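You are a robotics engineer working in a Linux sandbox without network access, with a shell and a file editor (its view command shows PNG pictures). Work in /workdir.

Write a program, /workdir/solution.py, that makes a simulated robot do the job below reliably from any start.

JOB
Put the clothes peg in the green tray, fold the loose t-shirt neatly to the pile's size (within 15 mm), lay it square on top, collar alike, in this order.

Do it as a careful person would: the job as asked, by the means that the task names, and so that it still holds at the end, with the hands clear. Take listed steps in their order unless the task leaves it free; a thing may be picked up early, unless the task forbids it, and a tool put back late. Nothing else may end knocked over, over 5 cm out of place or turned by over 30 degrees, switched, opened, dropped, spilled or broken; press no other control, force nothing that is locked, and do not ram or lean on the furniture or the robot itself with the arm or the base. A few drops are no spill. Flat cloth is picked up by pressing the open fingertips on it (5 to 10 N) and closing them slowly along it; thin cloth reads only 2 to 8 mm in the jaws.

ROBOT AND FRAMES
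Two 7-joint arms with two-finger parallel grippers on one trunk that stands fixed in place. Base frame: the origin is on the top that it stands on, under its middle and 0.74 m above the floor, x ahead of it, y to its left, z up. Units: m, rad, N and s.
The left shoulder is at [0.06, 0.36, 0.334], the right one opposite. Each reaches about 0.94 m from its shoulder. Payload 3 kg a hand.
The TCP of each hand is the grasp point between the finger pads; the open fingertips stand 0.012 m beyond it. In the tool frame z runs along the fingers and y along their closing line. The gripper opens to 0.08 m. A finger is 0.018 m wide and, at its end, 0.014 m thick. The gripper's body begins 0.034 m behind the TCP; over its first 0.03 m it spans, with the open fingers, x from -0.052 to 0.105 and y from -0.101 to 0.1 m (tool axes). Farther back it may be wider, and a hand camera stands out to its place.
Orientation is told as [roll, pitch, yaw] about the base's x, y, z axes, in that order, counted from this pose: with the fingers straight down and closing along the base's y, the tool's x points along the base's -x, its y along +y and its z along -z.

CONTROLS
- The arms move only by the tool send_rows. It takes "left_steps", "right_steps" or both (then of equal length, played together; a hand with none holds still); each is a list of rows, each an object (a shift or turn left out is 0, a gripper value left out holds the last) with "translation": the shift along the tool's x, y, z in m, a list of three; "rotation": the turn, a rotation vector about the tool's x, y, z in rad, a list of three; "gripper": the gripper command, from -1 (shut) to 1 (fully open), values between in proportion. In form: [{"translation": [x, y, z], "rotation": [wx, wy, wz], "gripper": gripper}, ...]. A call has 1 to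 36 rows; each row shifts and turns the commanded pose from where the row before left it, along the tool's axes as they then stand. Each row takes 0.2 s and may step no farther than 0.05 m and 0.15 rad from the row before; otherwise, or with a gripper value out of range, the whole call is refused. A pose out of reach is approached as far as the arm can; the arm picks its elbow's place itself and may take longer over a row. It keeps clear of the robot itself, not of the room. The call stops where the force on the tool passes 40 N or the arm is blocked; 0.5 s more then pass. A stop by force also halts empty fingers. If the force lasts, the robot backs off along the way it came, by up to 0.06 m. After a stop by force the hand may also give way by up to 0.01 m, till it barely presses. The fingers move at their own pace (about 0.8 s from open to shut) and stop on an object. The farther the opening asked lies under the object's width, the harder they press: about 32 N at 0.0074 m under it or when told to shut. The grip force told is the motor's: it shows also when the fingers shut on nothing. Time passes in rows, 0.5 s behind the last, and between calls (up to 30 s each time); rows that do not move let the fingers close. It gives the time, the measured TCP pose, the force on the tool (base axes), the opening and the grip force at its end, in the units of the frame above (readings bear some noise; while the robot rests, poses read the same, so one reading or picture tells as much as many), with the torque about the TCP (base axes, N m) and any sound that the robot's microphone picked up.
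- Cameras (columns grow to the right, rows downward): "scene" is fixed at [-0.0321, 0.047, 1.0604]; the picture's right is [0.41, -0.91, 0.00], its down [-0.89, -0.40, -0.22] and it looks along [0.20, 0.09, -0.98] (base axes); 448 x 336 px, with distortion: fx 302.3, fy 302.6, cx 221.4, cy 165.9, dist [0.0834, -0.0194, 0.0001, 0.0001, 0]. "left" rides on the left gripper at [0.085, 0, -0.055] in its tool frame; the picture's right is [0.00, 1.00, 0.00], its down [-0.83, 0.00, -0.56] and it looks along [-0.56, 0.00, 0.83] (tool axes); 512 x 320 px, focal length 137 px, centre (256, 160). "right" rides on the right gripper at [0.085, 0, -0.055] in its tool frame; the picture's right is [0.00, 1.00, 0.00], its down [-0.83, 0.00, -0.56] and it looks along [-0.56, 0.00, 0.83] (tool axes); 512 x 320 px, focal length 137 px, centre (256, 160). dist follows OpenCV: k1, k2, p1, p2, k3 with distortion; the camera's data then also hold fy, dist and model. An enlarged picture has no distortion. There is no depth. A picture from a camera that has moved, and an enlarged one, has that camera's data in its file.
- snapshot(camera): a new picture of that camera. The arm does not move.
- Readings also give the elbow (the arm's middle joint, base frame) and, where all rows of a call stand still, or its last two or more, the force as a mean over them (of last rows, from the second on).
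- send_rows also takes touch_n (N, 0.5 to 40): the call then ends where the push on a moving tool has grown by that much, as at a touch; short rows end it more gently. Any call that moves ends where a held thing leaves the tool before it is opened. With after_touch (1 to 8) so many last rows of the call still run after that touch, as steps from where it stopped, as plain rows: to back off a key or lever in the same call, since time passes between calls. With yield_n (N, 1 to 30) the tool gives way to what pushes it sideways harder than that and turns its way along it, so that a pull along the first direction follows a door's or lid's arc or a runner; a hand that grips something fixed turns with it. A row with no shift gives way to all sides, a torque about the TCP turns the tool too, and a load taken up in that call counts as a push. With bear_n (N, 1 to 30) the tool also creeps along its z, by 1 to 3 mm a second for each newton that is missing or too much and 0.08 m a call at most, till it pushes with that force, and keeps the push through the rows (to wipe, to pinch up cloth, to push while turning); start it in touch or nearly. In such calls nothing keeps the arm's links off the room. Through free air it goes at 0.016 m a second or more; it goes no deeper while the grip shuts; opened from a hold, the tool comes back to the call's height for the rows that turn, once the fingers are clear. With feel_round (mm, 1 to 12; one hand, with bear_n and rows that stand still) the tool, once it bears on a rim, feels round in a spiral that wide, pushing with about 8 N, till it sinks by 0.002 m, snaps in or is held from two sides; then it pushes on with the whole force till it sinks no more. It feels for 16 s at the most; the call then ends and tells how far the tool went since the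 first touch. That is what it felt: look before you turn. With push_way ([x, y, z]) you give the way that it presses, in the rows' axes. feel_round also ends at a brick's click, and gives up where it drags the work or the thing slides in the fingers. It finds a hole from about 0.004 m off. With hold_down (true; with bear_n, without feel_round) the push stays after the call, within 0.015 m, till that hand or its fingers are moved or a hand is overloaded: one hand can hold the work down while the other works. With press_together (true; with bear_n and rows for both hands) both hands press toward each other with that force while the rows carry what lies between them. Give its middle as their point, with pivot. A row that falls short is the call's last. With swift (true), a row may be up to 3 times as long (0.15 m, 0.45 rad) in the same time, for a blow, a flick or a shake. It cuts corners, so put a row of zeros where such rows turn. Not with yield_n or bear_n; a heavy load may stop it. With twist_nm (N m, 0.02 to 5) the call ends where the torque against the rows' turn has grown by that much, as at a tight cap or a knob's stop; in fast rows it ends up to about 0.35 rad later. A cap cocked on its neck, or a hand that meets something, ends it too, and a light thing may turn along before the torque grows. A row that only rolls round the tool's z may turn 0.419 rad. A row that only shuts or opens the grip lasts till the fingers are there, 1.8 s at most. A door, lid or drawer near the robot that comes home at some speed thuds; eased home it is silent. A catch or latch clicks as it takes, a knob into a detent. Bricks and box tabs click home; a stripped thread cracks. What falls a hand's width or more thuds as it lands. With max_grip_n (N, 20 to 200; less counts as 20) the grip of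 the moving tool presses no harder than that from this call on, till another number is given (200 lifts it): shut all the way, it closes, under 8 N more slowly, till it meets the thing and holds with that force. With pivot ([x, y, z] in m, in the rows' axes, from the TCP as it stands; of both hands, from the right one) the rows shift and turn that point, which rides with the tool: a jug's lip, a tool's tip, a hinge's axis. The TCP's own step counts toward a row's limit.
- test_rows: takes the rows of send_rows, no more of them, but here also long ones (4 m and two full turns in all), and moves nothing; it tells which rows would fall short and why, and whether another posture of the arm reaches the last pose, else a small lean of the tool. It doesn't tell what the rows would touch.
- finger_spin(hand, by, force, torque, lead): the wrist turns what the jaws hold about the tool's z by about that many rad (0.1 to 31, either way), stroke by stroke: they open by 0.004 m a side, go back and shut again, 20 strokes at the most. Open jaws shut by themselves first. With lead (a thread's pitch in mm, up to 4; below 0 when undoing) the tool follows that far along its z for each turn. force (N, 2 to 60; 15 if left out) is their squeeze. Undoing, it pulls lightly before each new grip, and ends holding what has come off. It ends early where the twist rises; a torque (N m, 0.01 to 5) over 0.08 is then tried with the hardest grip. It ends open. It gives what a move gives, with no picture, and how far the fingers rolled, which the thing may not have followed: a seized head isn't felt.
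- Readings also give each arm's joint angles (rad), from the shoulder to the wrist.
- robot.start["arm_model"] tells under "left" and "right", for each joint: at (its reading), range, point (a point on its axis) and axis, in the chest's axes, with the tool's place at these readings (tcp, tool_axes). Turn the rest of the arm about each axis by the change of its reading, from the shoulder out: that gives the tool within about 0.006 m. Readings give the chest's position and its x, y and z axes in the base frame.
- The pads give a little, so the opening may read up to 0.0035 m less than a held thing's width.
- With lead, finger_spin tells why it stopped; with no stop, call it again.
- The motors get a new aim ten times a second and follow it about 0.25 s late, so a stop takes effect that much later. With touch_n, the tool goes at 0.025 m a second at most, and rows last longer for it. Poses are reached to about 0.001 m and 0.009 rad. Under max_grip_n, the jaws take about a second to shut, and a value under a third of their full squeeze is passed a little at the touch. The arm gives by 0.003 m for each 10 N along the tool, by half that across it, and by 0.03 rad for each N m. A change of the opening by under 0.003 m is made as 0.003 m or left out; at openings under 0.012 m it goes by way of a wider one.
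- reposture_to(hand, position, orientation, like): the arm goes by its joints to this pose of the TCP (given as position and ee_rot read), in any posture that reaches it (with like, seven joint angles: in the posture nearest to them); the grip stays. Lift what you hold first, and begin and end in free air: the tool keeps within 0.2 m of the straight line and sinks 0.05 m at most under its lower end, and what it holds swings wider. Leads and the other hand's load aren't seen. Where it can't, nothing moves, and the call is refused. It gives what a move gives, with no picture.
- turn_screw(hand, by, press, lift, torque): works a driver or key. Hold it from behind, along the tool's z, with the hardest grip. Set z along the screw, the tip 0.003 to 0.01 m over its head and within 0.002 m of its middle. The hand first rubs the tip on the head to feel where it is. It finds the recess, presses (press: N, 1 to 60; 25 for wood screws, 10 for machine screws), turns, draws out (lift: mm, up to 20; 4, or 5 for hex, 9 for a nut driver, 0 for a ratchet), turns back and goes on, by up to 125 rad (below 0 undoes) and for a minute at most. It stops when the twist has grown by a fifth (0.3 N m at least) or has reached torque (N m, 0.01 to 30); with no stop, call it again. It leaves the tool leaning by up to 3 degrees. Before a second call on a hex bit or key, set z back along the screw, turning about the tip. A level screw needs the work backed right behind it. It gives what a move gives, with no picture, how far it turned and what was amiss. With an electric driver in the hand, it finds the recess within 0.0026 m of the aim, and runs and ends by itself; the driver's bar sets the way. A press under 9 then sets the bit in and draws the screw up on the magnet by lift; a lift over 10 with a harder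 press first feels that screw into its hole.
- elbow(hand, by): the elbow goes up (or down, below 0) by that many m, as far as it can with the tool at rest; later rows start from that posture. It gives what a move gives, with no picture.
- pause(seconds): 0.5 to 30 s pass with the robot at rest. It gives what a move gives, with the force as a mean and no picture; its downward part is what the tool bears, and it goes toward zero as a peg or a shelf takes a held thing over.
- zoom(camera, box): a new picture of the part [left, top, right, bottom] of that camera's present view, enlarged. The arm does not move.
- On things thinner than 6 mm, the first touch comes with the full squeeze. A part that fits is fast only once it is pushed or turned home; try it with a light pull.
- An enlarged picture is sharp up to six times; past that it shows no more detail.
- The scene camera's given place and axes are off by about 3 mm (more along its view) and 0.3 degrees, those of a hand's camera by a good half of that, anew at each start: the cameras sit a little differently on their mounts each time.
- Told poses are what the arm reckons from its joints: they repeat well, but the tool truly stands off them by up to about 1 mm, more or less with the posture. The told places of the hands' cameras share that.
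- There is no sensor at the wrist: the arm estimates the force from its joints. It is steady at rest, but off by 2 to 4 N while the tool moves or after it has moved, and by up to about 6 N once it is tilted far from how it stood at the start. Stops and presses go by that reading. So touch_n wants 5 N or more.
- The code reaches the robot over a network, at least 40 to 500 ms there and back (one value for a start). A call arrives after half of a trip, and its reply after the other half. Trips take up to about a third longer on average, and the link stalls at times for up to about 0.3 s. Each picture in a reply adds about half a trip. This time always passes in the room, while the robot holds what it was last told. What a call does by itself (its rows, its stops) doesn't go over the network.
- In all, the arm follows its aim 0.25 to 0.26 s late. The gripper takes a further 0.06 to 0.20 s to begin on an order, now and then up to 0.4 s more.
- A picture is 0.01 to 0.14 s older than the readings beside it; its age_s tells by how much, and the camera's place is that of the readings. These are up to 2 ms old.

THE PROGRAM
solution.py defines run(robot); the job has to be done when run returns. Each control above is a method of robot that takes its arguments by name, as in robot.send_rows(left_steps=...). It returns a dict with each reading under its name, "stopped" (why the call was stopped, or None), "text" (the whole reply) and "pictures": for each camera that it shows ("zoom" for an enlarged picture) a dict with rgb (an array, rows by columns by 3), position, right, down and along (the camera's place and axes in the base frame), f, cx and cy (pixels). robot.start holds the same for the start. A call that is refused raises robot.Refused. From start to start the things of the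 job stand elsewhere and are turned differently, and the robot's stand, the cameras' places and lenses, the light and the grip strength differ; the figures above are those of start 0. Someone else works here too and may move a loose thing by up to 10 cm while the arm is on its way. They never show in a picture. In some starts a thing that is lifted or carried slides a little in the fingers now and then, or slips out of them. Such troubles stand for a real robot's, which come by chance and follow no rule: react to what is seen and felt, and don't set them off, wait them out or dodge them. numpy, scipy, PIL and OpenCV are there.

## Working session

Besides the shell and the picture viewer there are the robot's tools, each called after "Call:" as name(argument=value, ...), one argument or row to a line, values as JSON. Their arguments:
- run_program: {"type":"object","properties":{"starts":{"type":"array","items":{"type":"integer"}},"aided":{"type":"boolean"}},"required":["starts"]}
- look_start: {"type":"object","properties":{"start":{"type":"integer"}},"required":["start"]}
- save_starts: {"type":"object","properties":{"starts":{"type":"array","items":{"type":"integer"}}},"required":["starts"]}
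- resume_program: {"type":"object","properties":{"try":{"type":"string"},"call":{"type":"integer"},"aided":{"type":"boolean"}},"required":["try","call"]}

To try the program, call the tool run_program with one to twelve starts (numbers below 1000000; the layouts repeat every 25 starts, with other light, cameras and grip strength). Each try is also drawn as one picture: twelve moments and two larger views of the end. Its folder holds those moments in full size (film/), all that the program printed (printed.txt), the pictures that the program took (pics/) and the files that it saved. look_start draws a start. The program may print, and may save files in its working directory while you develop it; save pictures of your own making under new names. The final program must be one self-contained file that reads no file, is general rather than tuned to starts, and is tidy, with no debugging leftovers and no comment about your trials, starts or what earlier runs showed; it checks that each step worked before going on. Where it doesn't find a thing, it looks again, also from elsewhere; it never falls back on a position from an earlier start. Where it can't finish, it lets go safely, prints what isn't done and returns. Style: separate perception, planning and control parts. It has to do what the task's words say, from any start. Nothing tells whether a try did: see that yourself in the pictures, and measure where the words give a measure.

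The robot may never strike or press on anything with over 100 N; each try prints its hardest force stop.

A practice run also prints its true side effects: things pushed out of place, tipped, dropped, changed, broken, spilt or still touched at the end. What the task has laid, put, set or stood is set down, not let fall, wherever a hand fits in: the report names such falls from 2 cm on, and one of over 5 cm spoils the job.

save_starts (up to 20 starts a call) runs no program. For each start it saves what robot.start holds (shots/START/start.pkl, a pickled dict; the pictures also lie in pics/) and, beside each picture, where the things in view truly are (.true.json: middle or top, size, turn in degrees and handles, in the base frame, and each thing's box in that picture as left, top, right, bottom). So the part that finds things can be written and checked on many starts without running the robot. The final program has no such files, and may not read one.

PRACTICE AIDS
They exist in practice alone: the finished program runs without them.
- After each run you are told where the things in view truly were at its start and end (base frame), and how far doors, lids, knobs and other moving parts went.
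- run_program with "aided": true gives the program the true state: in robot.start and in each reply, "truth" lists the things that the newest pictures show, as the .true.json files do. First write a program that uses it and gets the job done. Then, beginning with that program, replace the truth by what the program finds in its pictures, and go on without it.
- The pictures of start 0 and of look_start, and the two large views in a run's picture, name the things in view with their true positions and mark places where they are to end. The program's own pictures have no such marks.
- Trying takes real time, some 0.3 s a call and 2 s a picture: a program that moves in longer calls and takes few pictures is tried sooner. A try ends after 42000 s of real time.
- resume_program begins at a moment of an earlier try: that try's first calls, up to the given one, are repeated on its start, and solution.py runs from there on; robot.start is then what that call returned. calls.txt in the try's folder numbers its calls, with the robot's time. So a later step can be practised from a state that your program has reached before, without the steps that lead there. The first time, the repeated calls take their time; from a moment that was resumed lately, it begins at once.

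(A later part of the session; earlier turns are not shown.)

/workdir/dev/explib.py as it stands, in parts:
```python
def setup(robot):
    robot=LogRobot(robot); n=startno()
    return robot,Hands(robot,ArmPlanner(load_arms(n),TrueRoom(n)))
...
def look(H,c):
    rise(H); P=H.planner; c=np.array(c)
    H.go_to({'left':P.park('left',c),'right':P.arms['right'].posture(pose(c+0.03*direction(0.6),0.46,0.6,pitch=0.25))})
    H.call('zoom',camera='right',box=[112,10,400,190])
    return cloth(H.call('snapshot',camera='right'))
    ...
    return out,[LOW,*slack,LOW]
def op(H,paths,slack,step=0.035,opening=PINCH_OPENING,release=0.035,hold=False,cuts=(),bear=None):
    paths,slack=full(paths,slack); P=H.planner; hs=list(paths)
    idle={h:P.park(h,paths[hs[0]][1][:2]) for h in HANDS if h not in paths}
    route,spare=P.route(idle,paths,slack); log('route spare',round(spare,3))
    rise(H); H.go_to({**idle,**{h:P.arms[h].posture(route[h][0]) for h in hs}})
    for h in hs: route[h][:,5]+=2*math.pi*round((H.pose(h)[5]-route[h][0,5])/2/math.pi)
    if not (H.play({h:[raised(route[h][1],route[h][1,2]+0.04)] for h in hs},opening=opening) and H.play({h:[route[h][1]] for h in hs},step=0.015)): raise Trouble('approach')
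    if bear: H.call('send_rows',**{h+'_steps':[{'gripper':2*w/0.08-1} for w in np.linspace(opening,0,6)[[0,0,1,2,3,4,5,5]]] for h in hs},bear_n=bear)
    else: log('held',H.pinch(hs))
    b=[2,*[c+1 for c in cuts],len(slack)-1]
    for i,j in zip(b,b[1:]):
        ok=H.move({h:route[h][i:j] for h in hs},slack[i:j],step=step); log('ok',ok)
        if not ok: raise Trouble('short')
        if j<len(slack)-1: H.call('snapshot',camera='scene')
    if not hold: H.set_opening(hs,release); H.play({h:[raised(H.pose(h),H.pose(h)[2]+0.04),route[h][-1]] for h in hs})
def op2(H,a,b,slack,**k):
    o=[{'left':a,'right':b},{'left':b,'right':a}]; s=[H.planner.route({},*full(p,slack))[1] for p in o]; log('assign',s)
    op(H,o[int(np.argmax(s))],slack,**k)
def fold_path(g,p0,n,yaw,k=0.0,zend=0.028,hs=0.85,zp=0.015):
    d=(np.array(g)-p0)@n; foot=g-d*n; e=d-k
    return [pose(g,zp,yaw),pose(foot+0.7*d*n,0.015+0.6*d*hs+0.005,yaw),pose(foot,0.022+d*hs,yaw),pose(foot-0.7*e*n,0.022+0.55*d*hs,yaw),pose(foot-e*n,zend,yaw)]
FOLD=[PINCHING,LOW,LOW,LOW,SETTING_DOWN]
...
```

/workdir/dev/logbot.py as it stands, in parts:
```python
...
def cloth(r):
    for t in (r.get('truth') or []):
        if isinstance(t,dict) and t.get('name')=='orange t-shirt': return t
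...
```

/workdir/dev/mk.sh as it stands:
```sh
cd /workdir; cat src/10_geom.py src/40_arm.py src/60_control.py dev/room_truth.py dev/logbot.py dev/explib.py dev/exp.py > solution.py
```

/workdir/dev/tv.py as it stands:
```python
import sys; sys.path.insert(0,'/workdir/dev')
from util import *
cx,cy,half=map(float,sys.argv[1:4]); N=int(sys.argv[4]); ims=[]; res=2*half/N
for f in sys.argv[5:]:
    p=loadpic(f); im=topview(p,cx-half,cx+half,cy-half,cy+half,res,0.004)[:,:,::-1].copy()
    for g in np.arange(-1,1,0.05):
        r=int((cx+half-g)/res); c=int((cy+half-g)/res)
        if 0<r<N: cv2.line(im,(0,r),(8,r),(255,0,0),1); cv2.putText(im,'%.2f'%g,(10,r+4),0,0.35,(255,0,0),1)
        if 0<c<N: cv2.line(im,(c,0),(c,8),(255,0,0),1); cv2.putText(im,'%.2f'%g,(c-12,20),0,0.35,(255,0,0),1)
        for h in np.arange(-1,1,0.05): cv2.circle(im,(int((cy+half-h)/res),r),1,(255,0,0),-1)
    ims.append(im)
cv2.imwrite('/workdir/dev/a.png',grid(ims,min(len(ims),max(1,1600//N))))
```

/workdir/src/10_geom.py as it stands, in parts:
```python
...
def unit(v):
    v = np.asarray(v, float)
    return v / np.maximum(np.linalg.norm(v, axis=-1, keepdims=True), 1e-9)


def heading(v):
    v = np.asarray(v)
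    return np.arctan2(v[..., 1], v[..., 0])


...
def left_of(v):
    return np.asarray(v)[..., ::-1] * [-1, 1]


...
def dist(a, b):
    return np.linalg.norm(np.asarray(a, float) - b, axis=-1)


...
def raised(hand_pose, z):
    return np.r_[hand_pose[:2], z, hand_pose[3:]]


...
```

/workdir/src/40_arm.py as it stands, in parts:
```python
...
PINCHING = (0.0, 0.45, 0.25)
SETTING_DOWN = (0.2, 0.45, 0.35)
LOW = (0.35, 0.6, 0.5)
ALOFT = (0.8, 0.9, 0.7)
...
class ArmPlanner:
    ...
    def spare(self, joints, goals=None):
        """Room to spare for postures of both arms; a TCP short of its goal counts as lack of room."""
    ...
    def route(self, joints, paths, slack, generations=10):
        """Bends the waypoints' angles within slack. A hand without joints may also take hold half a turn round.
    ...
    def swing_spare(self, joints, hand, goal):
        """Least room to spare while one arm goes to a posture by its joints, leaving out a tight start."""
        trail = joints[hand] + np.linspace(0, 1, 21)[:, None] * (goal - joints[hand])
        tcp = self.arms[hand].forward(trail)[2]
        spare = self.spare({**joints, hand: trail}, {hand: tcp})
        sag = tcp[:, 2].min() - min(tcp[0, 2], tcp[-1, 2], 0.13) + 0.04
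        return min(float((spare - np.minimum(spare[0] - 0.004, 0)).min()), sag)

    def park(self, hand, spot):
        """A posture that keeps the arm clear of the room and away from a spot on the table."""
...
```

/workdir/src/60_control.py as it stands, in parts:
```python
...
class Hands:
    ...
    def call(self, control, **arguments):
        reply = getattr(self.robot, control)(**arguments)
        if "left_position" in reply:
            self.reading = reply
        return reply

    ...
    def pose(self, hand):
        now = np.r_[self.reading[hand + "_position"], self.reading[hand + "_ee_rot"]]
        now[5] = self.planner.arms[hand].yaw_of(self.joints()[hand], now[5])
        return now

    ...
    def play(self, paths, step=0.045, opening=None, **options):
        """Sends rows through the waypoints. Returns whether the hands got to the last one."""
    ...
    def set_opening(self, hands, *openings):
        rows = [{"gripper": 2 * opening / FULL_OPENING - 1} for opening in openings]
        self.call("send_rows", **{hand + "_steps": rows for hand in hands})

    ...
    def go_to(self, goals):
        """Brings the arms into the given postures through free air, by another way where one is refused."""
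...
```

View /workdir/dev/a.png

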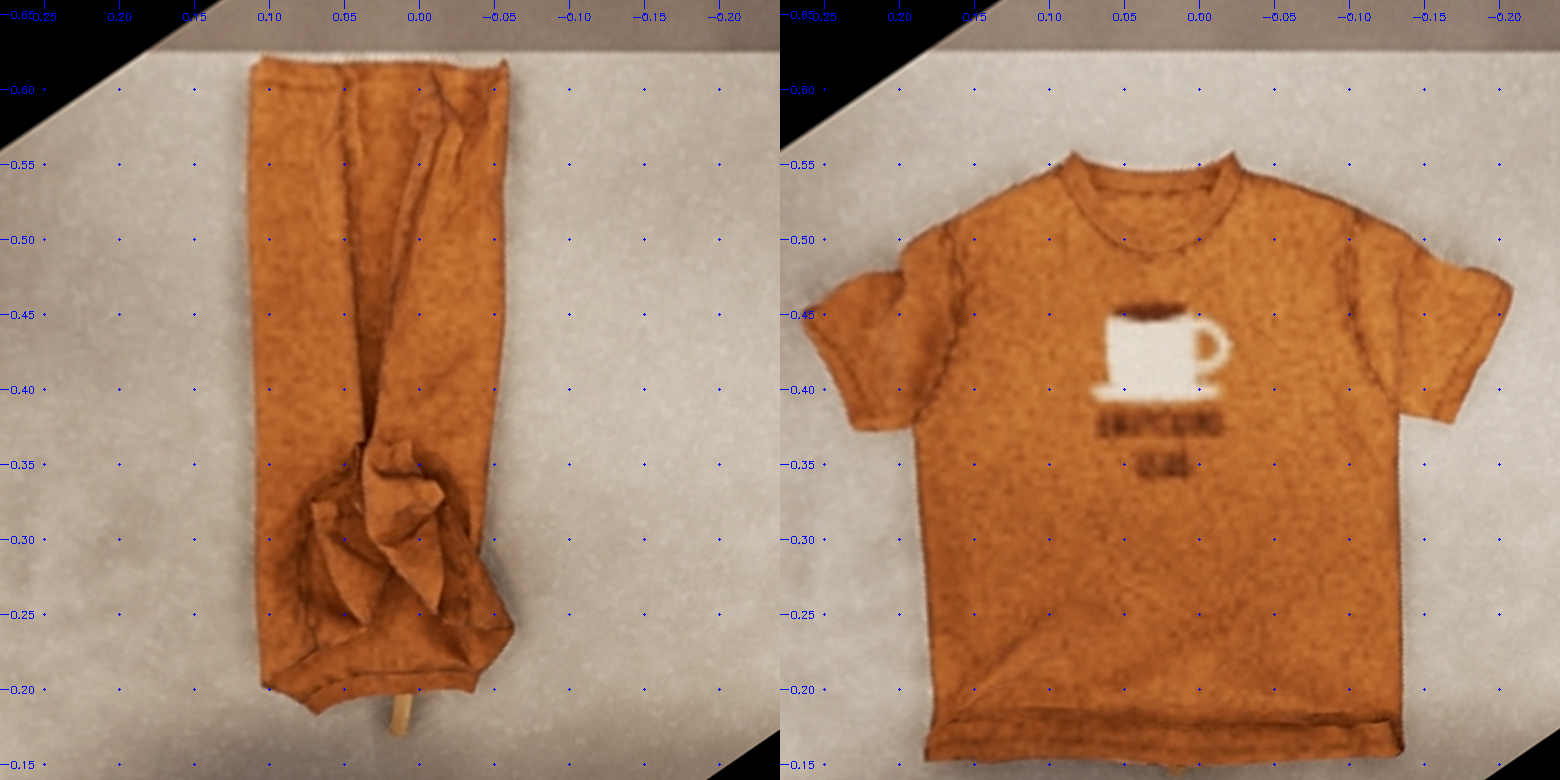

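```bash
cd /workdir && tail -22 runs/016_start55/solution.py; head -5 runs/016_start55/log.txt | cut -c1-220; cat runs/016_start55/calls.txt | tail -22; grep -c '^#' runs/016_start55/log.txt
```

```text
        ok=H.move({h:route[h][i:j] for h in hs},slack[i:j],step=step); log('ok',ok)
        if not ok: raise Trouble('short')
        if j<len(slack)-1: H.call('snapshot',camera='scene')
        H.call('snapshot',camera=hs[0])
    if not hold: H.set_opening(hs,release); H.play({h:[route[h][-1]] for h in hs})
def op2(H,a,b,slack,**k):
    o=[{'left':a,'right':b},{'left':b,'right':a}]; s=[H.planner.route({},*full(p,slack))[1] for p in o]; log('assign',s)
    op(H,o[int(np.argmax(s))],slack,**k)
def fold_path(g,p0,n,yaw,k=0.0,zend=0.028,hs=0.85,zp=0.015):
    d=(np.array(g)-p0)@n; foot=g-d*n; e=d-k
    return [pose(g,zp,yaw),pose(foot+0.7*d*n,0.015+0.6*d*hs+0.005,yaw),pose(foot,0.022+d*hs,yaw),pose(foot-0.7*e*n,0.022+0.55*d*hs,yaw),pose(foot-e*n,zend,yaw)]
FOLD=[PINCHING,LOW,LOW,LOW,SETTING_DOWN]
def run(robot):
    robot,H=setup(robot)
    t=cloth(H.call('snapshot',camera='scene')); oc=np.array(t['own_corners'])[:,:2]
    hl,hr=(oc[0],oc[1]) if oc[0,1]>oc[1,1] else (oc[1],oc[0])
    u=unit(hl-hr); n=left_of(u)
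    gl,gr=hl-0.017*u+0.013*n,hr+0.017*u+0.013*n
    y=heading(u); h=dist(gl,gr)/2-0.002
    pts=[(0.50,0.25),(0.52,0.47),(0.62,0.47),(0.61,0.43),(0.25,0.10),(0.165,0.025)]
    op(H,{'left':[pose(gl,0.015,y)]+[pose((x,h+0.02),z,1.57) for x,z in pts],'right':[pose(gr,0.015,y)]+[pose((x,-h+0.02),z,1.57) for x,z in pts]},[PINCHING,ALOFT,ALOFT,ALOFT,ALOFT,LOW,SETTING_DOWN],cuts=[4],opening=0.025,release=0.025,step=0.04)
    look(H,(0.38,0.02))
#1 snapshot scene cpu 0.0 real 0.5s t=None stop=None
route spare -0.004
#2 reposture_to left cpu 0.8 real 2.7s t=88.1 stop=None
    left p=[0.5891, 0.1604, 0.1303] rot=[0.138, -0.049, -1.276] F=[-0.2, 0.0, -0.9] w=0.0346 g=0.1 J=[0.377, 0.325, -0.016, 2.267, -0.103, 0.414, -0.817]
#3 reposture_to right cpu 0.0 real 2.0s t=90.6 stop=None
28 76.2 s send_rows
29 77.5 s send_rows
30 80.1 s reposture_to
31 83.0 s reposture_to
32 84.5 s send_rows
33 84.7 s snapshot
34 88.1 s reposture_to
35 90.6 s reposture_to
36 91.9 s send_rows
37 93.3 s send_rows
38 95.9 s send_rows
39 99.8 s send_rows
40 100.0 s snapshot
41 100.3 s snapshot
42 105.6 s send_rows
43 105.8 s snapshot
44 107.2 s send_rows
45 108.5 s send_rows
46 111.6 s reposture_to
47 114.6 s reposture_to
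48 114.8 s zoom
49 115.0 s snapshot
17
```

```bash
cd /workdir && python - <<'EOF'
s=open('dev/explib.py').read()
s=s.replace("hold=False,cuts=(),bear=None):","hold=False,cuts=(),bear=None,wipe=None):")
s=s.replace("    if not hold: H.set_opening(hs,release); H.play({h:[raised(H.pose(h),H.pose(h)[2]+0.04),route[h][-1]] for h in hs})",
"""    if not hold:
        H.set_opening(hs,release); w=np.r_[wipe if wipe is not None else (0,0),0,0,0,0]
        if wipe is not None: H.play({h:[H.pose(h)+w] for h in hs},step=0.015)
        H.play({h:[raised(H.pose(h),H.pose(h)[2]+0.04),route[h][-1]+w] for h in hs})""")
open('dev/explib.py','w').write(s)
EOF
cat > dev/exp.py <<'EOF'
def B(H,t,pts,sg):
    oc=np.array(t['own_corners'])[:,:2]
    hl,hr=(oc[0],oc[1]) if oc[0,1]>oc[1,1] else (oc[1],oc[0])
    u=unit(hl-hr); n=left_of(u)*sg
    gl,gr=hl-0.017*u+0.010*n,hr+0.017*u+0.010*n
    y=heading(u); h=dist(gl,gr)/2-0.002
    op(H,{'left':[pose(gl,0.015,y)]+[pose((x,h+0.02),z,1.57) for x,z in pts],'right':[pose(gr,0.015,y)]+[pose((x,-h+0.02),z,1.57) for x,z in pts]},[PINCHING,ALOFT,ALOFT,ALOFT,ALOFT,LOW,SETTING_DOWN],cuts=[4],opening=0.025,release=0.018,step=0.04,wipe=(-0.035*sg,0))
def run(robot):
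    robot,H=setup(robot)
    t=cloth(H.call('snapshot',camera='scene'))
    B(H,t,[(0.50,0.25),(0.52,0.47),(0.64,0.47),(0.63,0.43),(0.28,0.10),(0.195,0.022)],1)
    t=look(H,(0.38,0.02))
    B(H,t,[(0.28,0.25),(0.26,0.47),(0.14,0.47),(0.15,0.43),(0.50,0.10),(0.585,0.022)],-1)
    t=look(H,(0.38,0.02))
EOF
sh dev/mk.sh
```

```text
(no output)
```

Call:
resume_program(
  try="016_start55",
  call=32,
  aided=true,
)

```text
start 55: the program crashed; ended at 126 s after 18 calls; force stops 0; side effects: none; picture: runs/021_start55/film.png
truly, at the start (base frame, m): clothes peg middle [0.226, -0.018, 0.007], turned -17.0 degrees; green tray top [0.161, 0.589, 0.004], turned -179.0 degrees; orange t-shirt middle [0.403, 0.226, 0.022], its own corners (two of the hem, then the upper outer ends) [[0.438, 0.27, 0.003], [0.402, 0.219, 0.002], [0.346, 0.267, 0.001], [0.494, 0.143, 0.002]], the middle of its top edge [0.378, 0.174, 0.002], 22% lying open; folded orange t-shirt middle [0.473, 0.506, 0.031], turned 91.0 degrees; folded orange t-shirt middle [0.462, 0.514, 0.01], turned 88.0 degrees; green tray middle [0.161, 0.589, 0.014], turned 91.0 degrees
truly, at the end (base frame, m): clothes peg middle [0.187, 0.007, 0.007], turned -9.0 degrees; green tray top [0.161, 0.589, 0.004], turned -179.0 degrees; orange t-shirt middle [0.373, 0.017, 0.005], its own corners (two of the hem, then the upper outer ends) [[0.176, 0.175, 0.017], [0.153, -0.133, 0.015], [0.489, -0.202, 0.005], [0.484, 0.249, 0.009]], the middle of its top edge [0.569, 0.009, 0.002], 92% lying open; folded orange t-shirt middle [0.473, 0.506, 0.031], turned 91.0 degrees; folded orange t-shirt middle [0.462, 0.514, 0.01], turned 88.0 degrees; green tray middle [0.161, 0.589, 0.014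], turned 91.0 degrees
Traceback (most recent call last):
  File "solution.py", line 539, in run
    B(H,t,[(0.28,0.25),(0.26,0.47),(0.14,0.47),(0.15,0.43),(0.50,0.10),(0.585,0.022)],-1)
    ~^^^^^^^^^^^^^^^^^^^^^^^^^^^^^^^^^^^^^^^^^^^^^^^^^^^^^^^^^^^^^^^^^^^^^^^^^^^^^^^^^^^^
  File "solution.py", line 533, in B
    op(H,{'left':[pose(gl,0.015,y)]+[pose((x,h+0.02),z,1.57) for x,z in pts],'right':[pose(gr,0.015,y)]+[pose((x,-h+0.02),z,1.57) for x,z in pts]},[PINCHING,ALOFT,ALOFT,ALOFT,ALOFT,LOW,SETTING_DOWN],cuts=[4],opening=0.025,release=0.018,step=0.04,wipe=(-0.035*sg,0))
    ~~^^^^^^^^^^^^^^^^^^^^^^^^^^^^^^^^^^^^^^^^^^^^^^^^^^^^^^^^^^^^^^^^^^^^^^^^^^^^^^^^^^^^^^^^^^^^^^^^^^^^^^^^^^^^^^^^^^^^^^^^^^^^^^^^^^^^^^^^^^^^^^^^^^^^^^^^^^^^^^^^^^^^^^^^^^^^^^^^^^^^^^^^^^^^^^^^^^^^^^^^^^^^^^^^^^^^^^^^^^^^^^^^^^^^^^^^^^^^^^^^^^^^^^^^^^^^^^^^^^^
  File "solution.py", line 501, in op
    rise(H); H.go_to({**idle,**{h:P.arms[h].posture(route[h][0]) for h in hs}})
             ~~~~~~~^^^^^^^^^^^^^^^^^^^^^^^^^^^^^^^^^^^^^^^^^^^^^^^^^^^^^^^^^^^
  File "solution.py", line 412, in go_to
    for hand, posture in self.planner.transit(self.joints(), goals, barred):
                         ~~~~~~~~~~~~~~~~~~~~^^^^^^^^^^^^^^^^^^^^^^^^^^^^^^
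  File "solution.py", line 329, in transit
    raise Trouble("the arms found no free way")
<run_path>.Trouble: the arms found no free way
```

```bash
cd /workdir && cut -c1-200 runs/021_start55/log.txt | tail -42; python dev/tv.py 0.37 0.02 0.27 780 $(ls runs/021_start55/pics/*zoom*.png | tail -1)
```

```text
    cloth [[0.599, 0.179, 0.002], [0.61, -0.138, 0.007], [0.319, -0.165, 0.003], [0.314, 0.176, 0.008]] neck [0.192, 0.018, 0.015] open 0.92 top 0.031
#6 send_rows 5 cpu 0.0 real 10.9s t=98.0 stop=None
    left p=[0.5927, 0.1609, 0.0159] rot=[-0.002, 0.167, -1.609] F=[-1.5, 1.0, 2.8] w=0.0034 g=41.0 J=[0.379, 0.639, -0.005, 2.054, -0.309, 0.527, -0.962]
    right p=[0.5998, -0.1178, 0.0153] rot=[0.0, -0.086, 1.564] F=[-1.7, -1.4, 3.1] w=0.0032 g=41.0 J=[0.464, 0.665, -0.04, 2.035, 0.257, 0.417, -1.363]
    cloth [[0.594, 0.179, 0.003], [0.602, -0.137, 0.007], [0.328, -0.166, 0.003], [0.321, 0.176, 0.008]] neck [0.2, 0.017, 0.015] open 0.91 top 0.031
held ['left', 'right']
#7 send_rows 18 cpu 0.0 real 24.7s t=102.4 stop=None
    left p=[0.6379, 0.1581, 0.469] rot=[0.155, 0.066, -1.674] F=[-0.9, -0.3, -1.9] w=0.0032 g=40.8 J=[0.656, 0.075, -0.302, 1.665, -0.084, 1.271, -1.304]
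    right p=[0.6403, -0.1158, 0.469] rot=[0.037, 0.037, 1.564] F=[-2.6, 0.9, 2.9] w=0.0032 g=40.6 J=[0.646, 0.279, -0.295, 1.349, 0.059, 1.571, -1.204]
    cloth [[0.643, 0.175, 0.455], [0.643, -0.136, 0.463], [0.676, -0.16, 0.134], [0.684, 0.18, 0.143]] neck [0.675, 0.017, 0.056] open 0.15 top 0.473
ok True
#8 snapshot scene cpu 0.0 real 1.2s t=None stop=None
#9 send_rows 20 cpu 0.3 real 28.7s t=107.8 stop=None
    left p=[0.1918, 0.1575, 0.0254] rot=[0.076, 0.438, -1.828] F=[-1.9, 0.0, 0.6] w=0.0032 g=41.0 J=[0.951, 0.187, 0.086, 2.904, -0.908, 0.487, 0.091]
    right p=[0.1937, -0.1183, 0.0226] rot=[0.195, 0.225, 1.381] F=[-0.3, -0.1, 0.2] w=0.0032 g=41.2 J=[0.991, 0.215, 0.073, 2.873, 0.305, 0.342, -0.597]
    cloth [[0.199, 0.177, 0.018], [0.192, -0.139, 0.02], [0.494, -0.2, 0.005], [0.485, 0.25, 0.009]] neck [0.572, 0.011, 0.002] open 0.89 top 0.028
ok True
#10 send_rows 1 cpu 0.0 real 27.4s t=113.5 stop=None
    left p=[0.1919, 0.1576, 0.0255] rot=[0.084, 0.433, -1.824] F=[-2.3, 0.3, 0.3] w=0.0184 g=0.0 J=[0.953, 0.185, 0.082, 2.906, -0.925, 0.482, 0.106]
    right p=[0.1938, -0.1183, 0.0226] rot=[0.195, 0.225, 1.381] F=[-0.5, -0.2, 0.1] w=0.0184 g=0.0 J=[0.991, 0.215, 0.073, 2.873, 0.305, 0.342, -0.597]
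    cloth [[0.202, 0.175, 0.02], [0.197, -0.14, 0.019], [0.494, -0.2, 0.005], [0.485, 0.25, 0.009]] neck [0.572, 0.011, 0.002] open 0.89 top 0.029
#11 send_rows 3 cpu 0.0 real 6.1s t=114.8 stop=None
    left p=[0.1574, 0.1578, 0.0255] rot=[0.085, 0.433, -1.824] F=[-2.9, 2.0, -1.9] w=0.0184 g=0.1 J=[1.0, 0.171, 0.148, 2.941, -0.864, 0.48, 0.166]
    right p=[0.1594, -0.1178, 0.0229] rot=[0.194, 0.225, 1.381] F=[0.3, 0.5, 0.5] w=0.0184 g=0.4 J=[1.018, 0.199, 0.161, 2.916, 0.386, 0.307, -0.564]
    cloth [[0.175, 0.173, 0.019], [0.153, -0.132, 0.014], [0.489, -0.202, 0.005], [0.484, 0.249, 0.009]] neck [0.569, 0.009, 0.002] open 0.92 top 0.028
#12 send_rows 3 cpu 0.0 real 4.2s t=116.1 stop=None
    left p=[0.1606, 0.1568, 0.1216] rot=[0.061, 0.585, -1.807] F=[-2.9, 2.9, -2.1] w=0.0184 g=0.1 J=[1.117, -0.211, 0.211, 2.941, -0.344, 0.934, -0.23]
    right p=[0.1596, -0.1171, 0.1223] rot=[0.3, 0.225, 1.295] F=[-0.6, -1.6, -0.8] w=0.0184 g=0.1 J=[0.986, -0.241, 0.103, 2.957, 0.403, 0.75, -0.52]
    cloth [[0.176, 0.175, 0.017], [0.153, -0.133, 0.015], [0.489, -0.202, 0.005], [0.484, 0.249, 0.009]] neck [0.569, 0.009, 0.002] open 0.92 top 0.028
#13 send_rows 2 cpu 0.0 real 0.7s t=117.3 stop=None
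    left p=[0.1603, 0.156, 0.2001] rot=[0.061, 0.586, -1.805] F=[-4.1, 2.2, -1.5] w=0.0184 g=0.1 J=[1.164, -0.485, 0.201, 2.906, -0.237, 1.222, -0.363]
    right p=[0.1595, -0.1176, 0.1998] rot=[0.3, 0.227, 1.295] F=[-1.4, 0.5, -0.7] w=0.0184 g=0.1 J=[0.979, -0.513, 0.07, 2.916, 0.309, 1.056, -0.422]
    cloth [[0.176, 0.175, 0.017], [0.153, -0.133, 0.015], [0.489, -0.202, 0.005], [0.484, 0.249, 0.009]] neck [0.569, 0.009, 0.002] open 0.92 top 0.028
#14 reposture_to right cpu 0.1 real 0.9s t=118.9 stop=None
    right p=[0.3706, -0.108, 0.3002] rot=[0.002, 0.0, 0.763] F=[0.6, -1.3, 0.8] w=0.0184 g=0.0 J=[0.689, -0.414, -0.009, 2.585, -0.003, 0.97, -0.079]
#15 reposture_to left cpu 0.0 real 2.1s t=122.6 stop=None
    left p=[0.406, 0.5972, 0.3007] rot=[-0.003, 0.0, 0.601] F=[-1.1, -1.3, -1.6] w=0.0184 g=0.0 J=[-0.579, -0.351, -0.023, 2.529, -0.005, 0.962, 0.002]
#16 reposture_to right cpu 0.0 real 1.7s t=125.1 stop=None
    right p=[0.4047, 0.0369, 0.46] rot=[0.0, 0.248, 0.6] F=[-1.1, -1.5, -0.5] w=0.0184 g=0.0 J=[0.733, 0.051, 0.103, 1.639, 0.052, 1.693, 0.236]
#17 zoom right cpu 0.0 real 0.5s t=None stop=None
#18 snapshot right cpu 0.0 real 0.4s t=None stop=None
route spare -0.004
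```

View /workdir/dev/a.png

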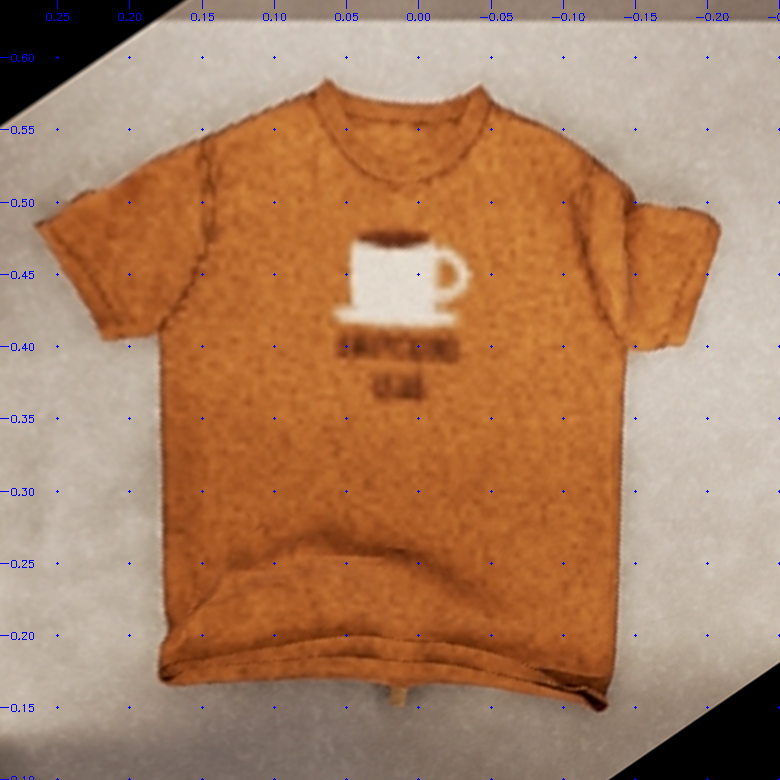

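```bash
cd /workdir && python - <<'EOF'
s=open('src/40_arm.py').read()
s=s.replace("np.minimum(spare[0] - 0.004, 0)","np.minimum(spare[[0, -1]].min(0) - 0.004, 0)").replace("leaving out a tight start","leaving out tight ends")
open('src/40_arm.py','w').write(s)
s=open('dev/exp.py').read()
s=s.replace("""    B(H,t,[(0.50,0.25),(0.52,0.47),(0.64,0.47),(0.63,0.43),(0.28,0.10),(0.195,0.022)],1)
    t=look(H,(0.38,0.02))
""","")
s=s.replace("t=cloth(H.call('snapshot',camera='scene'))","t=cloth(H.call('snapshot',camera='right'))")
open('dev/exp.py','w').write(s)
EOF
sh dev/mk.sh; tail -4 runs/021_start55/calls.txt
```

```text
47 122.6 s reposture_to
48 125.1 s reposture_to
49 125.3 s zoom
50 125.6 s snapshot
```

Call:
resume_program(
  try="021_start55",
  call=48,
  aided=true,
)

```text
start 55: the program ran to its end; ended at 162 s after 17 calls; force stops 0; side effects: none; picture: runs/022_start55/film.png
truly, at the start (base frame, m): clothes peg middle [0.226, -0.018, 0.007], turned -17.0 degrees; green tray top [0.161, 0.589, 0.004], turned -179.0 degrees; orange t-shirt middle [0.403, 0.226, 0.022], its own corners (two of the hem, then the upper outer ends) [[0.438, 0.27, 0.003], [0.402, 0.219, 0.002], [0.346, 0.267, 0.001], [0.494, 0.143, 0.002]], the middle of its top edge [0.378, 0.174, 0.002], 22% lying open; folded orange t-shirt middle [0.473, 0.506, 0.031], turned 91.0 degrees; folded orange t-shirt middle [0.462, 0.514, 0.01], turned 88.0 degrees; green tray middle [0.161, 0.589, 0.014], turned 91.0 degrees
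truly, at the end (base frame, m): clothes peg middle [0.184, 0.008, 0.007], turned -9.0 degrees; green tray top [0.161, 0.589, 0.004], turned -179.0 degrees; orange t-shirt middle [0.394, 0.012, 0.006], its own corners (two of the hem, then the upper outer ends) [[0.597, 0.175, 0.002], [0.617, -0.134, 0.011], [0.269, -0.2, 0.008], [0.271, 0.13, 0.014]], the middle of its top edge [0.194, 0.01, 0.017], 85% lying open; folded orange t-shirt middle [0.473, 0.506, 0.031], turned 91.0 degrees; folded orange t-shirt middle [0.462, 0.514, 0.01], turned 88.0 degrees; green tray middle [0.161, 0.589, 0.014], turned 91.0 degrees
```

```bash
cd /workdir && cut -c1-170 runs/022_start55/log.txt | tail -42; python dev/tv.py 0.39 0.02 0.27 780 $(ls runs/022_start55/pics/*zoom*.png | tail -1)
```

```text
#5 send_rows 3 cpu 0.0 real 2.8s t=135.3 stop=None
    left p=[0.1852, 0.1567, 0.0173] rot=[0.005, 0.313, -1.63] F=[-2.2, 1.1, 3.1] w=0.0254 g=0.2 J=[0.983, 0.206, -0.019, 2.946, -0.695, 0.302, 0.028]
    right p=[0.1644, -0.117, 0.0158] rot=[-0.002, 0.145, 1.455] F=[-1.7, -0.1, 2.1] w=0.0254 g=0.1 J=[1.168, 0.239, -0.094, 2.967, -0.445, 0.079, 0.066]
    cloth [[0.177, 0.176, 0.009], [0.148, -0.132, 0.006], [0.489, -0.202, 0.005], [0.484, 0.249, 0.009]] neck [0.569, 0.009, 0.002] open 0.93 top 0.028
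#6 send_rows 5 cpu 0.0 real 14.7s t=138.0 stop=None
    left p=[0.1851, 0.157, 0.0163] rot=[0.004, 0.309, -1.63] F=[-5.6, 4.4, 37.1] w=0.0025 g=40.9 J=[0.981, 0.213, -0.024, 2.946, -0.705, 0.293, 0.035]
    right p=[0.1645, -0.1168, 0.0155] rot=[-0.004, 0.143, 1.454] F=[-0.2, -1.2, 8.1] w=0.0032 g=41.0 J=[1.175, 0.241, -0.101, 2.967, -0.447, 0.073, 0.07]
    cloth [[0.186, 0.169, 0.008], [0.16, -0.135, 0.01], [0.482, -0.204, 0.006], [0.481, 0.248, 0.009]] neck [0.564, 0.006, 0.002] open 0.92 top 0.028
held ['left', 'right']
#7 send_rows 18 cpu 0.3 real 32.5s t=142.6 stop=None
    left p=[0.1405, 0.153, 0.468] rot=[-0.604, -0.134, -1.478] F=[-2.4, -0.5, 1.0] w=0.0022 g=40.9 J=[0.923, -0.963, -0.152, 2.548, 0.442, 1.808, -0.618]
    right p=[0.1414, -0.1139, 0.4689] rot=[0.403, -0.391, 1.536] F=[-0.8, 0.4, -1.2] w=0.0031 g=40.6 J=[1.412, -1.171, -0.34, 2.669, 0.19, 1.382, -0.393]
    cloth [[0.134, 0.158, 0.448], [0.137, -0.127, 0.456], [0.096, -0.144, 0.128], [0.076, 0.149, 0.145]] neck [0.089, 0.019, 0.053] open 0.18 top 0.479
ok True
#8 snapshot scene cpu 0.0 real 2.2s t=None stop=None
#9 send_rows 24 cpu 0.0 real 40.2s t=148.5 stop=None
    left p=[0.5852, 0.1553, 0.0222] rot=[-0.035, -0.004, -1.548] F=[0.3, -0.4, 0.7] w=0.002 g=41.1 J=[0.48, 0.609, -0.098, 2.107, 0.164, 0.464, -1.297]
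    right p=[0.5836, -0.1162, 0.0205] rot=[0.098, 0.064, 1.562] F=[-1.1, 1.8, 4.2] w=0.0031 g=41.2 J=[0.963, 0.752, -0.518, 1.962, 0.55, 0.7, -1.471]
    cloth [[0.586, 0.165, 0.006], [0.581, -0.134, 0.014], [0.269, -0.2, 0.008], [0.272, 0.13, 0.014]] neck [0.194, 0.01, 0.017] open 0.81 top 0.029
ok True
#10 send_rows 1 cpu 0.0 real 6.0s t=149.6 stop=None
    left p=[0.5854, 0.1554, 0.0227] rot=[-0.035, -0.005, -1.546] F=[0.7, -0.4, 0.1] w=0.018 g=0.0 J=[0.478, 0.607, -0.098, 2.105, 0.166, 0.466, -1.299]
    right p=[0.5831, -0.1161, 0.0198] rot=[0.091, 0.059, 1.562] F=[-0.8, 1.2, 2.3] w=0.018 g=0.0 J=[0.962, 0.75, -0.515, 1.969, 0.557, 0.684, -1.477]
    cloth [[0.581, 0.168, 0.005], [0.576, -0.131, 0.013], [0.269, -0.2, 0.008], [0.271, 0.13, 0.014]] neck [0.194, 0.01, 0.017] open 0.81 top 0.03
#11 send_rows 3 cpu 0.0 real 6.7s t=150.8 stop=None
    left p=[0.6208, 0.1552, 0.0223] rot=[-0.035, -0.005, -1.546] F=[-1.3, 1.4, 0.6] w=0.018 g=0.1 J=[0.45, 0.672, -0.098, 1.976, 0.155, 0.532, -1.309]
    right p=[0.619, -0.1158, 0.0206] rot=[0.093, 0.059, 1.564] F=[-0.9, -0.2, -0.6] w=0.018 g=0.1 J=[0.92, 0.824, -0.527, 1.833, 0.56, 0.759, -1.487]
    cloth [[0.598, 0.174, 0.002], [0.616, -0.13, 0.011], [0.269, -0.2, 0.008], [0.271, 0.13, 0.014]] neck [0.194, 0.01, 0.017] open 0.85 top 0.027
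#12 send_rows 4 cpu 0.0 real 6.0s t=153.1 stop=None
    left p=[0.6206, 0.1562, 0.1211] rot=[-0.054, 0.187, -1.459] F=[-2.0, 1.0, -1.0] w=0.018 g=0.1 J=[0.599, 0.508, -0.232, 1.93, -0.035, 0.853, -1.042]
    right p=[0.6195, -0.1147, 0.1219] rot=[0.19, 0.047, 1.48] F=[-2.5, 0.0, 0.6] w=0.018 g=0.1 J=[0.944, 0.658, -0.614, 1.796, 0.48, 1.04, -1.374]
    cloth [[0.597, 0.175, 0.002], [0.617, -0.134, 0.011], [0.269, -0.2, 0.008], [0.271, 0.13, 0.014]] neck [0.194, 0.01, 0.017] open 0.85 top 0.027
#13 send_rows 2 cpu 0.0 real 0.7s t=154.2 stop=None
    left p=[0.6199, 0.1554, 0.2005] rot=[-0.052, 0.185, -1.459] F=[0.1, -0.1, 0.8] w=0.018 g=0.1 J=[0.644, 0.377, -0.279, 1.908, -0.044, 1.007, -1.052]
    right p=[0.6194, -0.1152, 0.2006] rot=[0.188, 0.046, 1.48] F=[-0.1, -0.8, -0.7] w=0.018 g=0.1 J=[0.986, 0.532, -0.675, 1.773, 0.396, 1.169, -1.323]
    cloth [[0.597, 0.175, 0.002], [0.617, -0.134, 0.011], [0.269, -0.2, 0.008], [0.271, 0.13, 0.014]] neck [0.194, 0.01, 0.017] open 0.85 top 0.027
#14 reposture_to left cpu 0.1 real 2.2s t=157.9 stop=None
    left p=[0.4066, 0.5972, 0.3002] rot=[0.002, 0.002, 0.601] F=[0.6, -0.1, -1.0] w=0.018 g=0.1 J=[-0.609, -0.347, 0.009, 2.525, 0.002, 0.963, -0.002]
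#15 reposture_to right cpu 0.0 real 1.8s t=160.9 stop=None
    right p=[0.4042, 0.037, 0.46] rot=[-0.002, 0.246, 0.6] F=[-0.6, 1.2, -0.4] w=0.018 g=0.1 J=[0.929, 0.049, -0.096, 1.642, 0.059, 1.689, 0.23]
#16 zoom right cpu 0.0 real 0.7s t=None stop=None
#17 snapshot right cpu 0.0 real 0.5s t=None stop=None
```

View /workdir/dev/a.png

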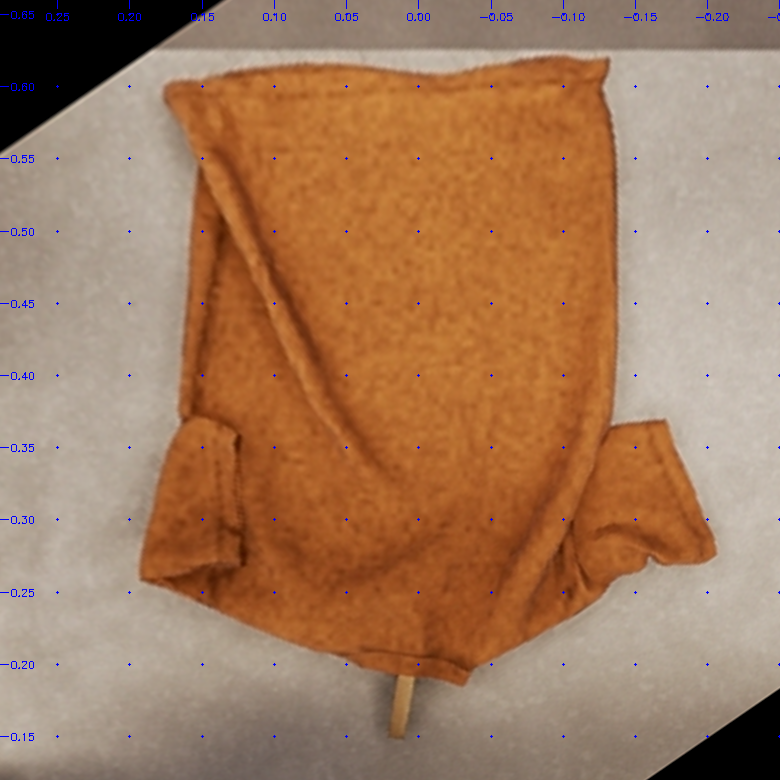

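```bash
cd /workdir && cat > dev/exp.py <<'EOF'
def run(robot):
    robot,H=setup(robot); A=np.array
    n=A([0,1.]); p0=A([0,0.112])
    op2(H,fold_path(A([0.583,0.145]),p0,n,0,zend=0.028),fold_path(A([0.283,0.168]),p0,n,0,zend=0.03,zp=0.016),FOLD,opening=0.025,release=0.02,step=0.03,wipe=(0,-0.02))
    look(H,(0.38,0.02))
    n=A([0,-1.]); p0=A([0,-0.087])
    op2(H,fold_path(A([0.592,-0.119]),p0,n,0,zend=0.028),fold_path(A([0.295,-0.182]),p0,n,0,zend=0.035),FOLD,opening=0.025,release=0.02,step=0.03,wipe=(0,0.02))
    look(H,(0.38,0.02))
EOF
sh dev/mk.sh; tail -4 runs/022_start55/calls.txt
```

```text
62 157.9 s reposture_to
63 160.9 s reposture_to
64 161.1 s zoom
65 161.4 s snapshot
```

Call:
resume_program(
  try="022_start55",
  call=63,
  aided=true,
)

```text
start 55: the program ran to its end; ended at 225 s after 29 calls; force stops 0; side effects: none; picture: runs/023_start55/film.png
truly, at the start (base frame, m): clothes peg middle [0.226, -0.018, 0.007], turned -17.0 degrees; green tray top [0.161, 0.589, 0.004], turned -179.0 degrees; orange t-shirt middle [0.403, 0.226, 0.022], its own corners (two of the hem, then the upper outer ends) [[0.438, 0.27, 0.003], [0.402, 0.219, 0.002], [0.346, 0.267, 0.001], [0.494, 0.143, 0.002]], the middle of its top edge [0.378, 0.174, 0.002], 22% lying open; folded orange t-shirt middle [0.473, 0.506, 0.031], turned 91.0 degrees; folded orange t-shirt middle [0.462, 0.514, 0.01], turned 88.0 degrees; green tray middle [0.161, 0.589, 0.014], turned 91.0 degrees
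truly, at the end (base frame, m): clothes peg middle [0.184, 0.008, 0.007], turned -9.0 degrees; green tray top [0.161, 0.589, 0.004], turned -179.0 degrees; orange t-shirt middle [0.396, 0.015, 0.009], its own corners (two of the hem, then the upper outer ends) [[0.604, 0.089, 0.026], [0.619, -0.063, 0.017], [0.28, 0.011, 0.025], [0.276, 0.031, 0.011]], the middle of its top edge [0.198, 0.014, 0.017], 55% lying open; folded orange t-shirt middle [0.473, 0.506, 0.031], turned 91.0 degrees; folded orange t-shirt middle [0.462, 0.514, 0.01], turned 88.0 degrees; green tray middle [0.161, 0.589, 0.014], turned 91.0 degrees
```

```bash
cd /workdir; cut -c1-150 runs/023_start55/log.txt | grep -v '^    left p\|^    right p' | tail -60; python dev/tv.py 0.39 0.02 0.27 780 $(ls runs/023_start55/pics/*zoom*.png | tail -2); tail -3 runs/023_start55/calls.txt
```

```text
assign [0.03267399610467572, 0.026456653768442268]
route spare 0.029
#1 reposture_to right cpu 0.6 real 1.9s t=164.2 stop=None
#2 reposture_to left cpu 0.0 real 2.8s t=168.8 stop=None
#3 send_rows 2 cpu 0.0 real 0.9s t=170.0 stop=None
    cloth [[0.597, 0.175, 0.002], [0.617, -0.134, 0.011], [0.269, -0.2, 0.008], [0.271, 0.13, 0.014]] neck [0.194, 0.01, 0.017] open 0.85 top 0.027
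#4 send_rows 3 cpu 0.0 real 4.0s t=171.3 stop=None
    cloth [[0.601, 0.179, 0.002], [0.617, -0.134, 0.011], [0.269, -0.2, 0.008], [0.273, 0.129, 0.004]] neck [0.194, 0.01, 0.017] open 0.86 top 0.027
#5 send_rows 5 cpu 0.0 real 17.8s t=173.8 stop=None
    cloth [[0.602, 0.169, 0.004], [0.618, -0.135, 0.01], [0.269, -0.2, 0.008], [0.271, 0.142, 0.005]] neck [0.198, 0.016, 0.016] open 0.85 top 0.026
held ['left', 'right']
#6 send_rows 8 cpu 0.0 real 16.2s t=176.1 stop=None
    cloth [[0.601, 0.101, 0.016], [0.617, -0.135, 0.011], [0.269, -0.2, 0.008], [0.276, 0.031, 0.013]] neck [0.197, 0.015, 0.018] open 0.73 top 0.036
ok True
#7 send_rows 1 cpu 0.0 real 31.8s t=181.7 stop=None
    cloth [[0.599, 0.108, 0.003], [0.617, -0.135, 0.011], [0.269, -0.2, 0.008], [0.278, 0.029, 0.01]] neck [0.197, 0.015, 0.018] open 0.73 top 0.035
#8 send_rows 2 cpu 0.0 real 6.8s t=182.8 stop=None
    cloth [[0.596, 0.093, 0.015], [0.617, -0.134, 0.011], [0.269, -0.2, 0.008], [0.279, 0.022, 0.008]] neck [0.197, 0.015, 0.019] open 0.73 top 0.033
#9 send_rows 4 cpu 0.0 real 7.0s t=184.3 stop=None
    cloth [[0.601, 0.095, 0.025], [0.617, -0.134, 0.011], [0.269, -0.2, 0.008], [0.279, 0.024, 0.01]] neck [0.197, 0.015, 0.019] open 0.73 top 0.034
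#10 send_rows 2 cpu 0.0 real 0.7s t=185.4 stop=None
    cloth [[0.601, 0.095, 0.025], [0.617, -0.134, 0.011], [0.269, -0.2, 0.008], [0.279, 0.024, 0.01]] neck [0.197, 0.015, 0.019] open 0.73 top 0.034
#11 reposture_to left cpu 0.1 real 2.7s t=190.0 stop=None
#12 reposture_to right cpu 0.0 real 1.4s t=192.4 stop=None
#13 zoom right cpu 0.0 real 0.7s t=None stop=None
#14 snapshot right cpu 0.0 real 0.5s t=None stop=None
assign [0.0280302400345061, 0.029953102383687397]
route spare 0.036
#15 reposture_to right cpu 1.0 real 3.2s t=197.8 stop=None
#16 reposture_to left cpu 0.0 real 2.4s t=201.6 stop=None
#17 reposture_to right cpu 0.0 real 1.3s t=203.6 stop=None
#18 send_rows 3 cpu 0.0 real 1.3s t=205.1 stop=None
    cloth [[0.601, 0.095, 0.025], [0.617, -0.134, 0.011], [0.269, -0.2, 0.008], [0.279, 0.024, 0.01]] neck [0.197, 0.015, 0.019] open 0.73 top 0.034
#19 send_rows 3 cpu 0.0 real 4.4s t=206.5 stop=None
    cloth [[0.601, 0.095, 0.025], [0.618, -0.133, 0.012], [0.27, -0.201, 0.009], [0.279, 0.024, 0.01]] neck [0.197, 0.015, 0.019] open 0.73 top 0.034
#20 send_rows 5 cpu 0.0 real 23.2s t=208.7 stop=None
    cloth [[0.604, 0.089, 0.026], [0.614, -0.133, 0.014], [0.27, -0.191, 0.007], [0.279, 0.023, 0.01]] neck [0.198, 0.014, 0.018] open 0.73 top 0.034
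held ['left', 'right']
#21 send_rows 10 cpu 0.0 real 67.2s t=211.5 stop=None
    cloth [[0.603, 0.089, 0.026], [0.621, -0.07, 0.017], [0.27, -0.001, 0.026], [0.279, 0.023, 0.01]] neck [0.198, 0.014, 0.017] open 0.54 top 0.037
ok True
#22 send_rows 1 cpu 0.0 real 15.2s t=212.6 stop=None
    cloth [[0.603, 0.089, 0.026], [0.62, -0.074, 0.012], [0.277, 0.001, 0.027], [0.279, 0.024, 0.01]] neck [0.198, 0.014, 0.017] open 0.56 top 0.034
#23 send_rows 2 cpu 0.0 real 5.9s t=213.7 stop=None
    cloth [[0.604, 0.089, 0.026], [0.619, -0.056, 0.015], [0.277, 0.016, 0.021], [0.277, 0.032, 0.011]] neck [0.198, 0.014, 0.017] open 0.55 top 0.034
#24 send_rows 3 cpu 0.0 real 6.1s t=215.1 stop=None
    cloth [[0.604, 0.089, 0.026], [0.619, -0.063, 0.017], [0.28, 0.011, 0.025], [0.276, 0.031, 0.011]] neck [0.198, 0.014, 0.017] open 0.55 top 0.035
#25 send_rows 2 cpu 0.0 real 1.0s t=216.2 stop=None
    cloth [[0.604, 0.089, 0.026], [0.619, -0.063, 0.017], [0.28, 0.011, 0.025], [0.276, 0.031, 0.011]] neck [0.198, 0.014, 0.017] open 0.55 top 0.035
#26 reposture_to left cpu 0.1 real 2.5s t=220.1 stop=None
#27 reposture_to right cpu 0.0 real 2.9s t=224.8 stop=None
#28 zoom right cpu 0.0 real 0.4s t=None stop=None
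#29 snapshot right cpu 0.0 real 0.5s t=None stop=None
90 224.8 s reposture_to
91 225.0 s zoom
92 225.3 s snapshot
```

View /workdir/dev/a.png

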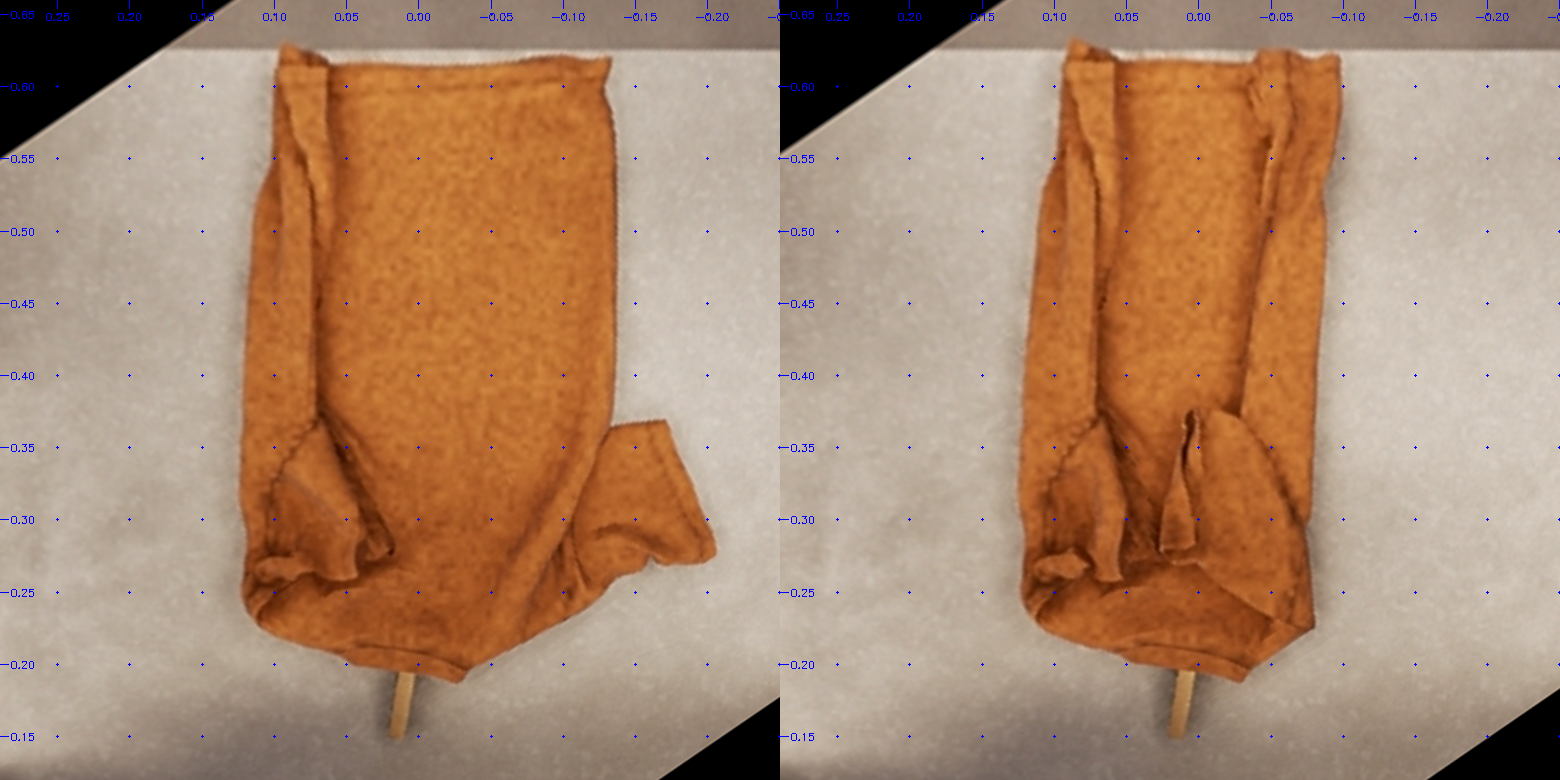

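```bash
cd /workdir && cat > dev/exp.py <<'EOF'
def run(robot):
    robot,H=setup(robot); A=np.array
    n=A([-1,0.]); s=0.06; p0=A([0.432-s,0]); P={}
    for h,g in (('left',A([0.243,0.094])),('right',A([0.24,-0.054]))):
        f=fold_path(g-[s,0],p0,n,1.57,zend=0.042,hs=0.9)
        P[h]=[pose(g,0.017,1.57),raised(f[0],0.035)]+f[1:]
    op(H,P,[PINCHING,LOW]+FOLD[1:],opening=0.025,release=0.02,step=0.03,wipe=(0.04,0))
    look(H,(0.48,0.02))
    H.go_to({'right':H.planner.park('right',A([0.4,0.1]))})
EOF
sh dev/mk.sh
```

```text
(no output)
```

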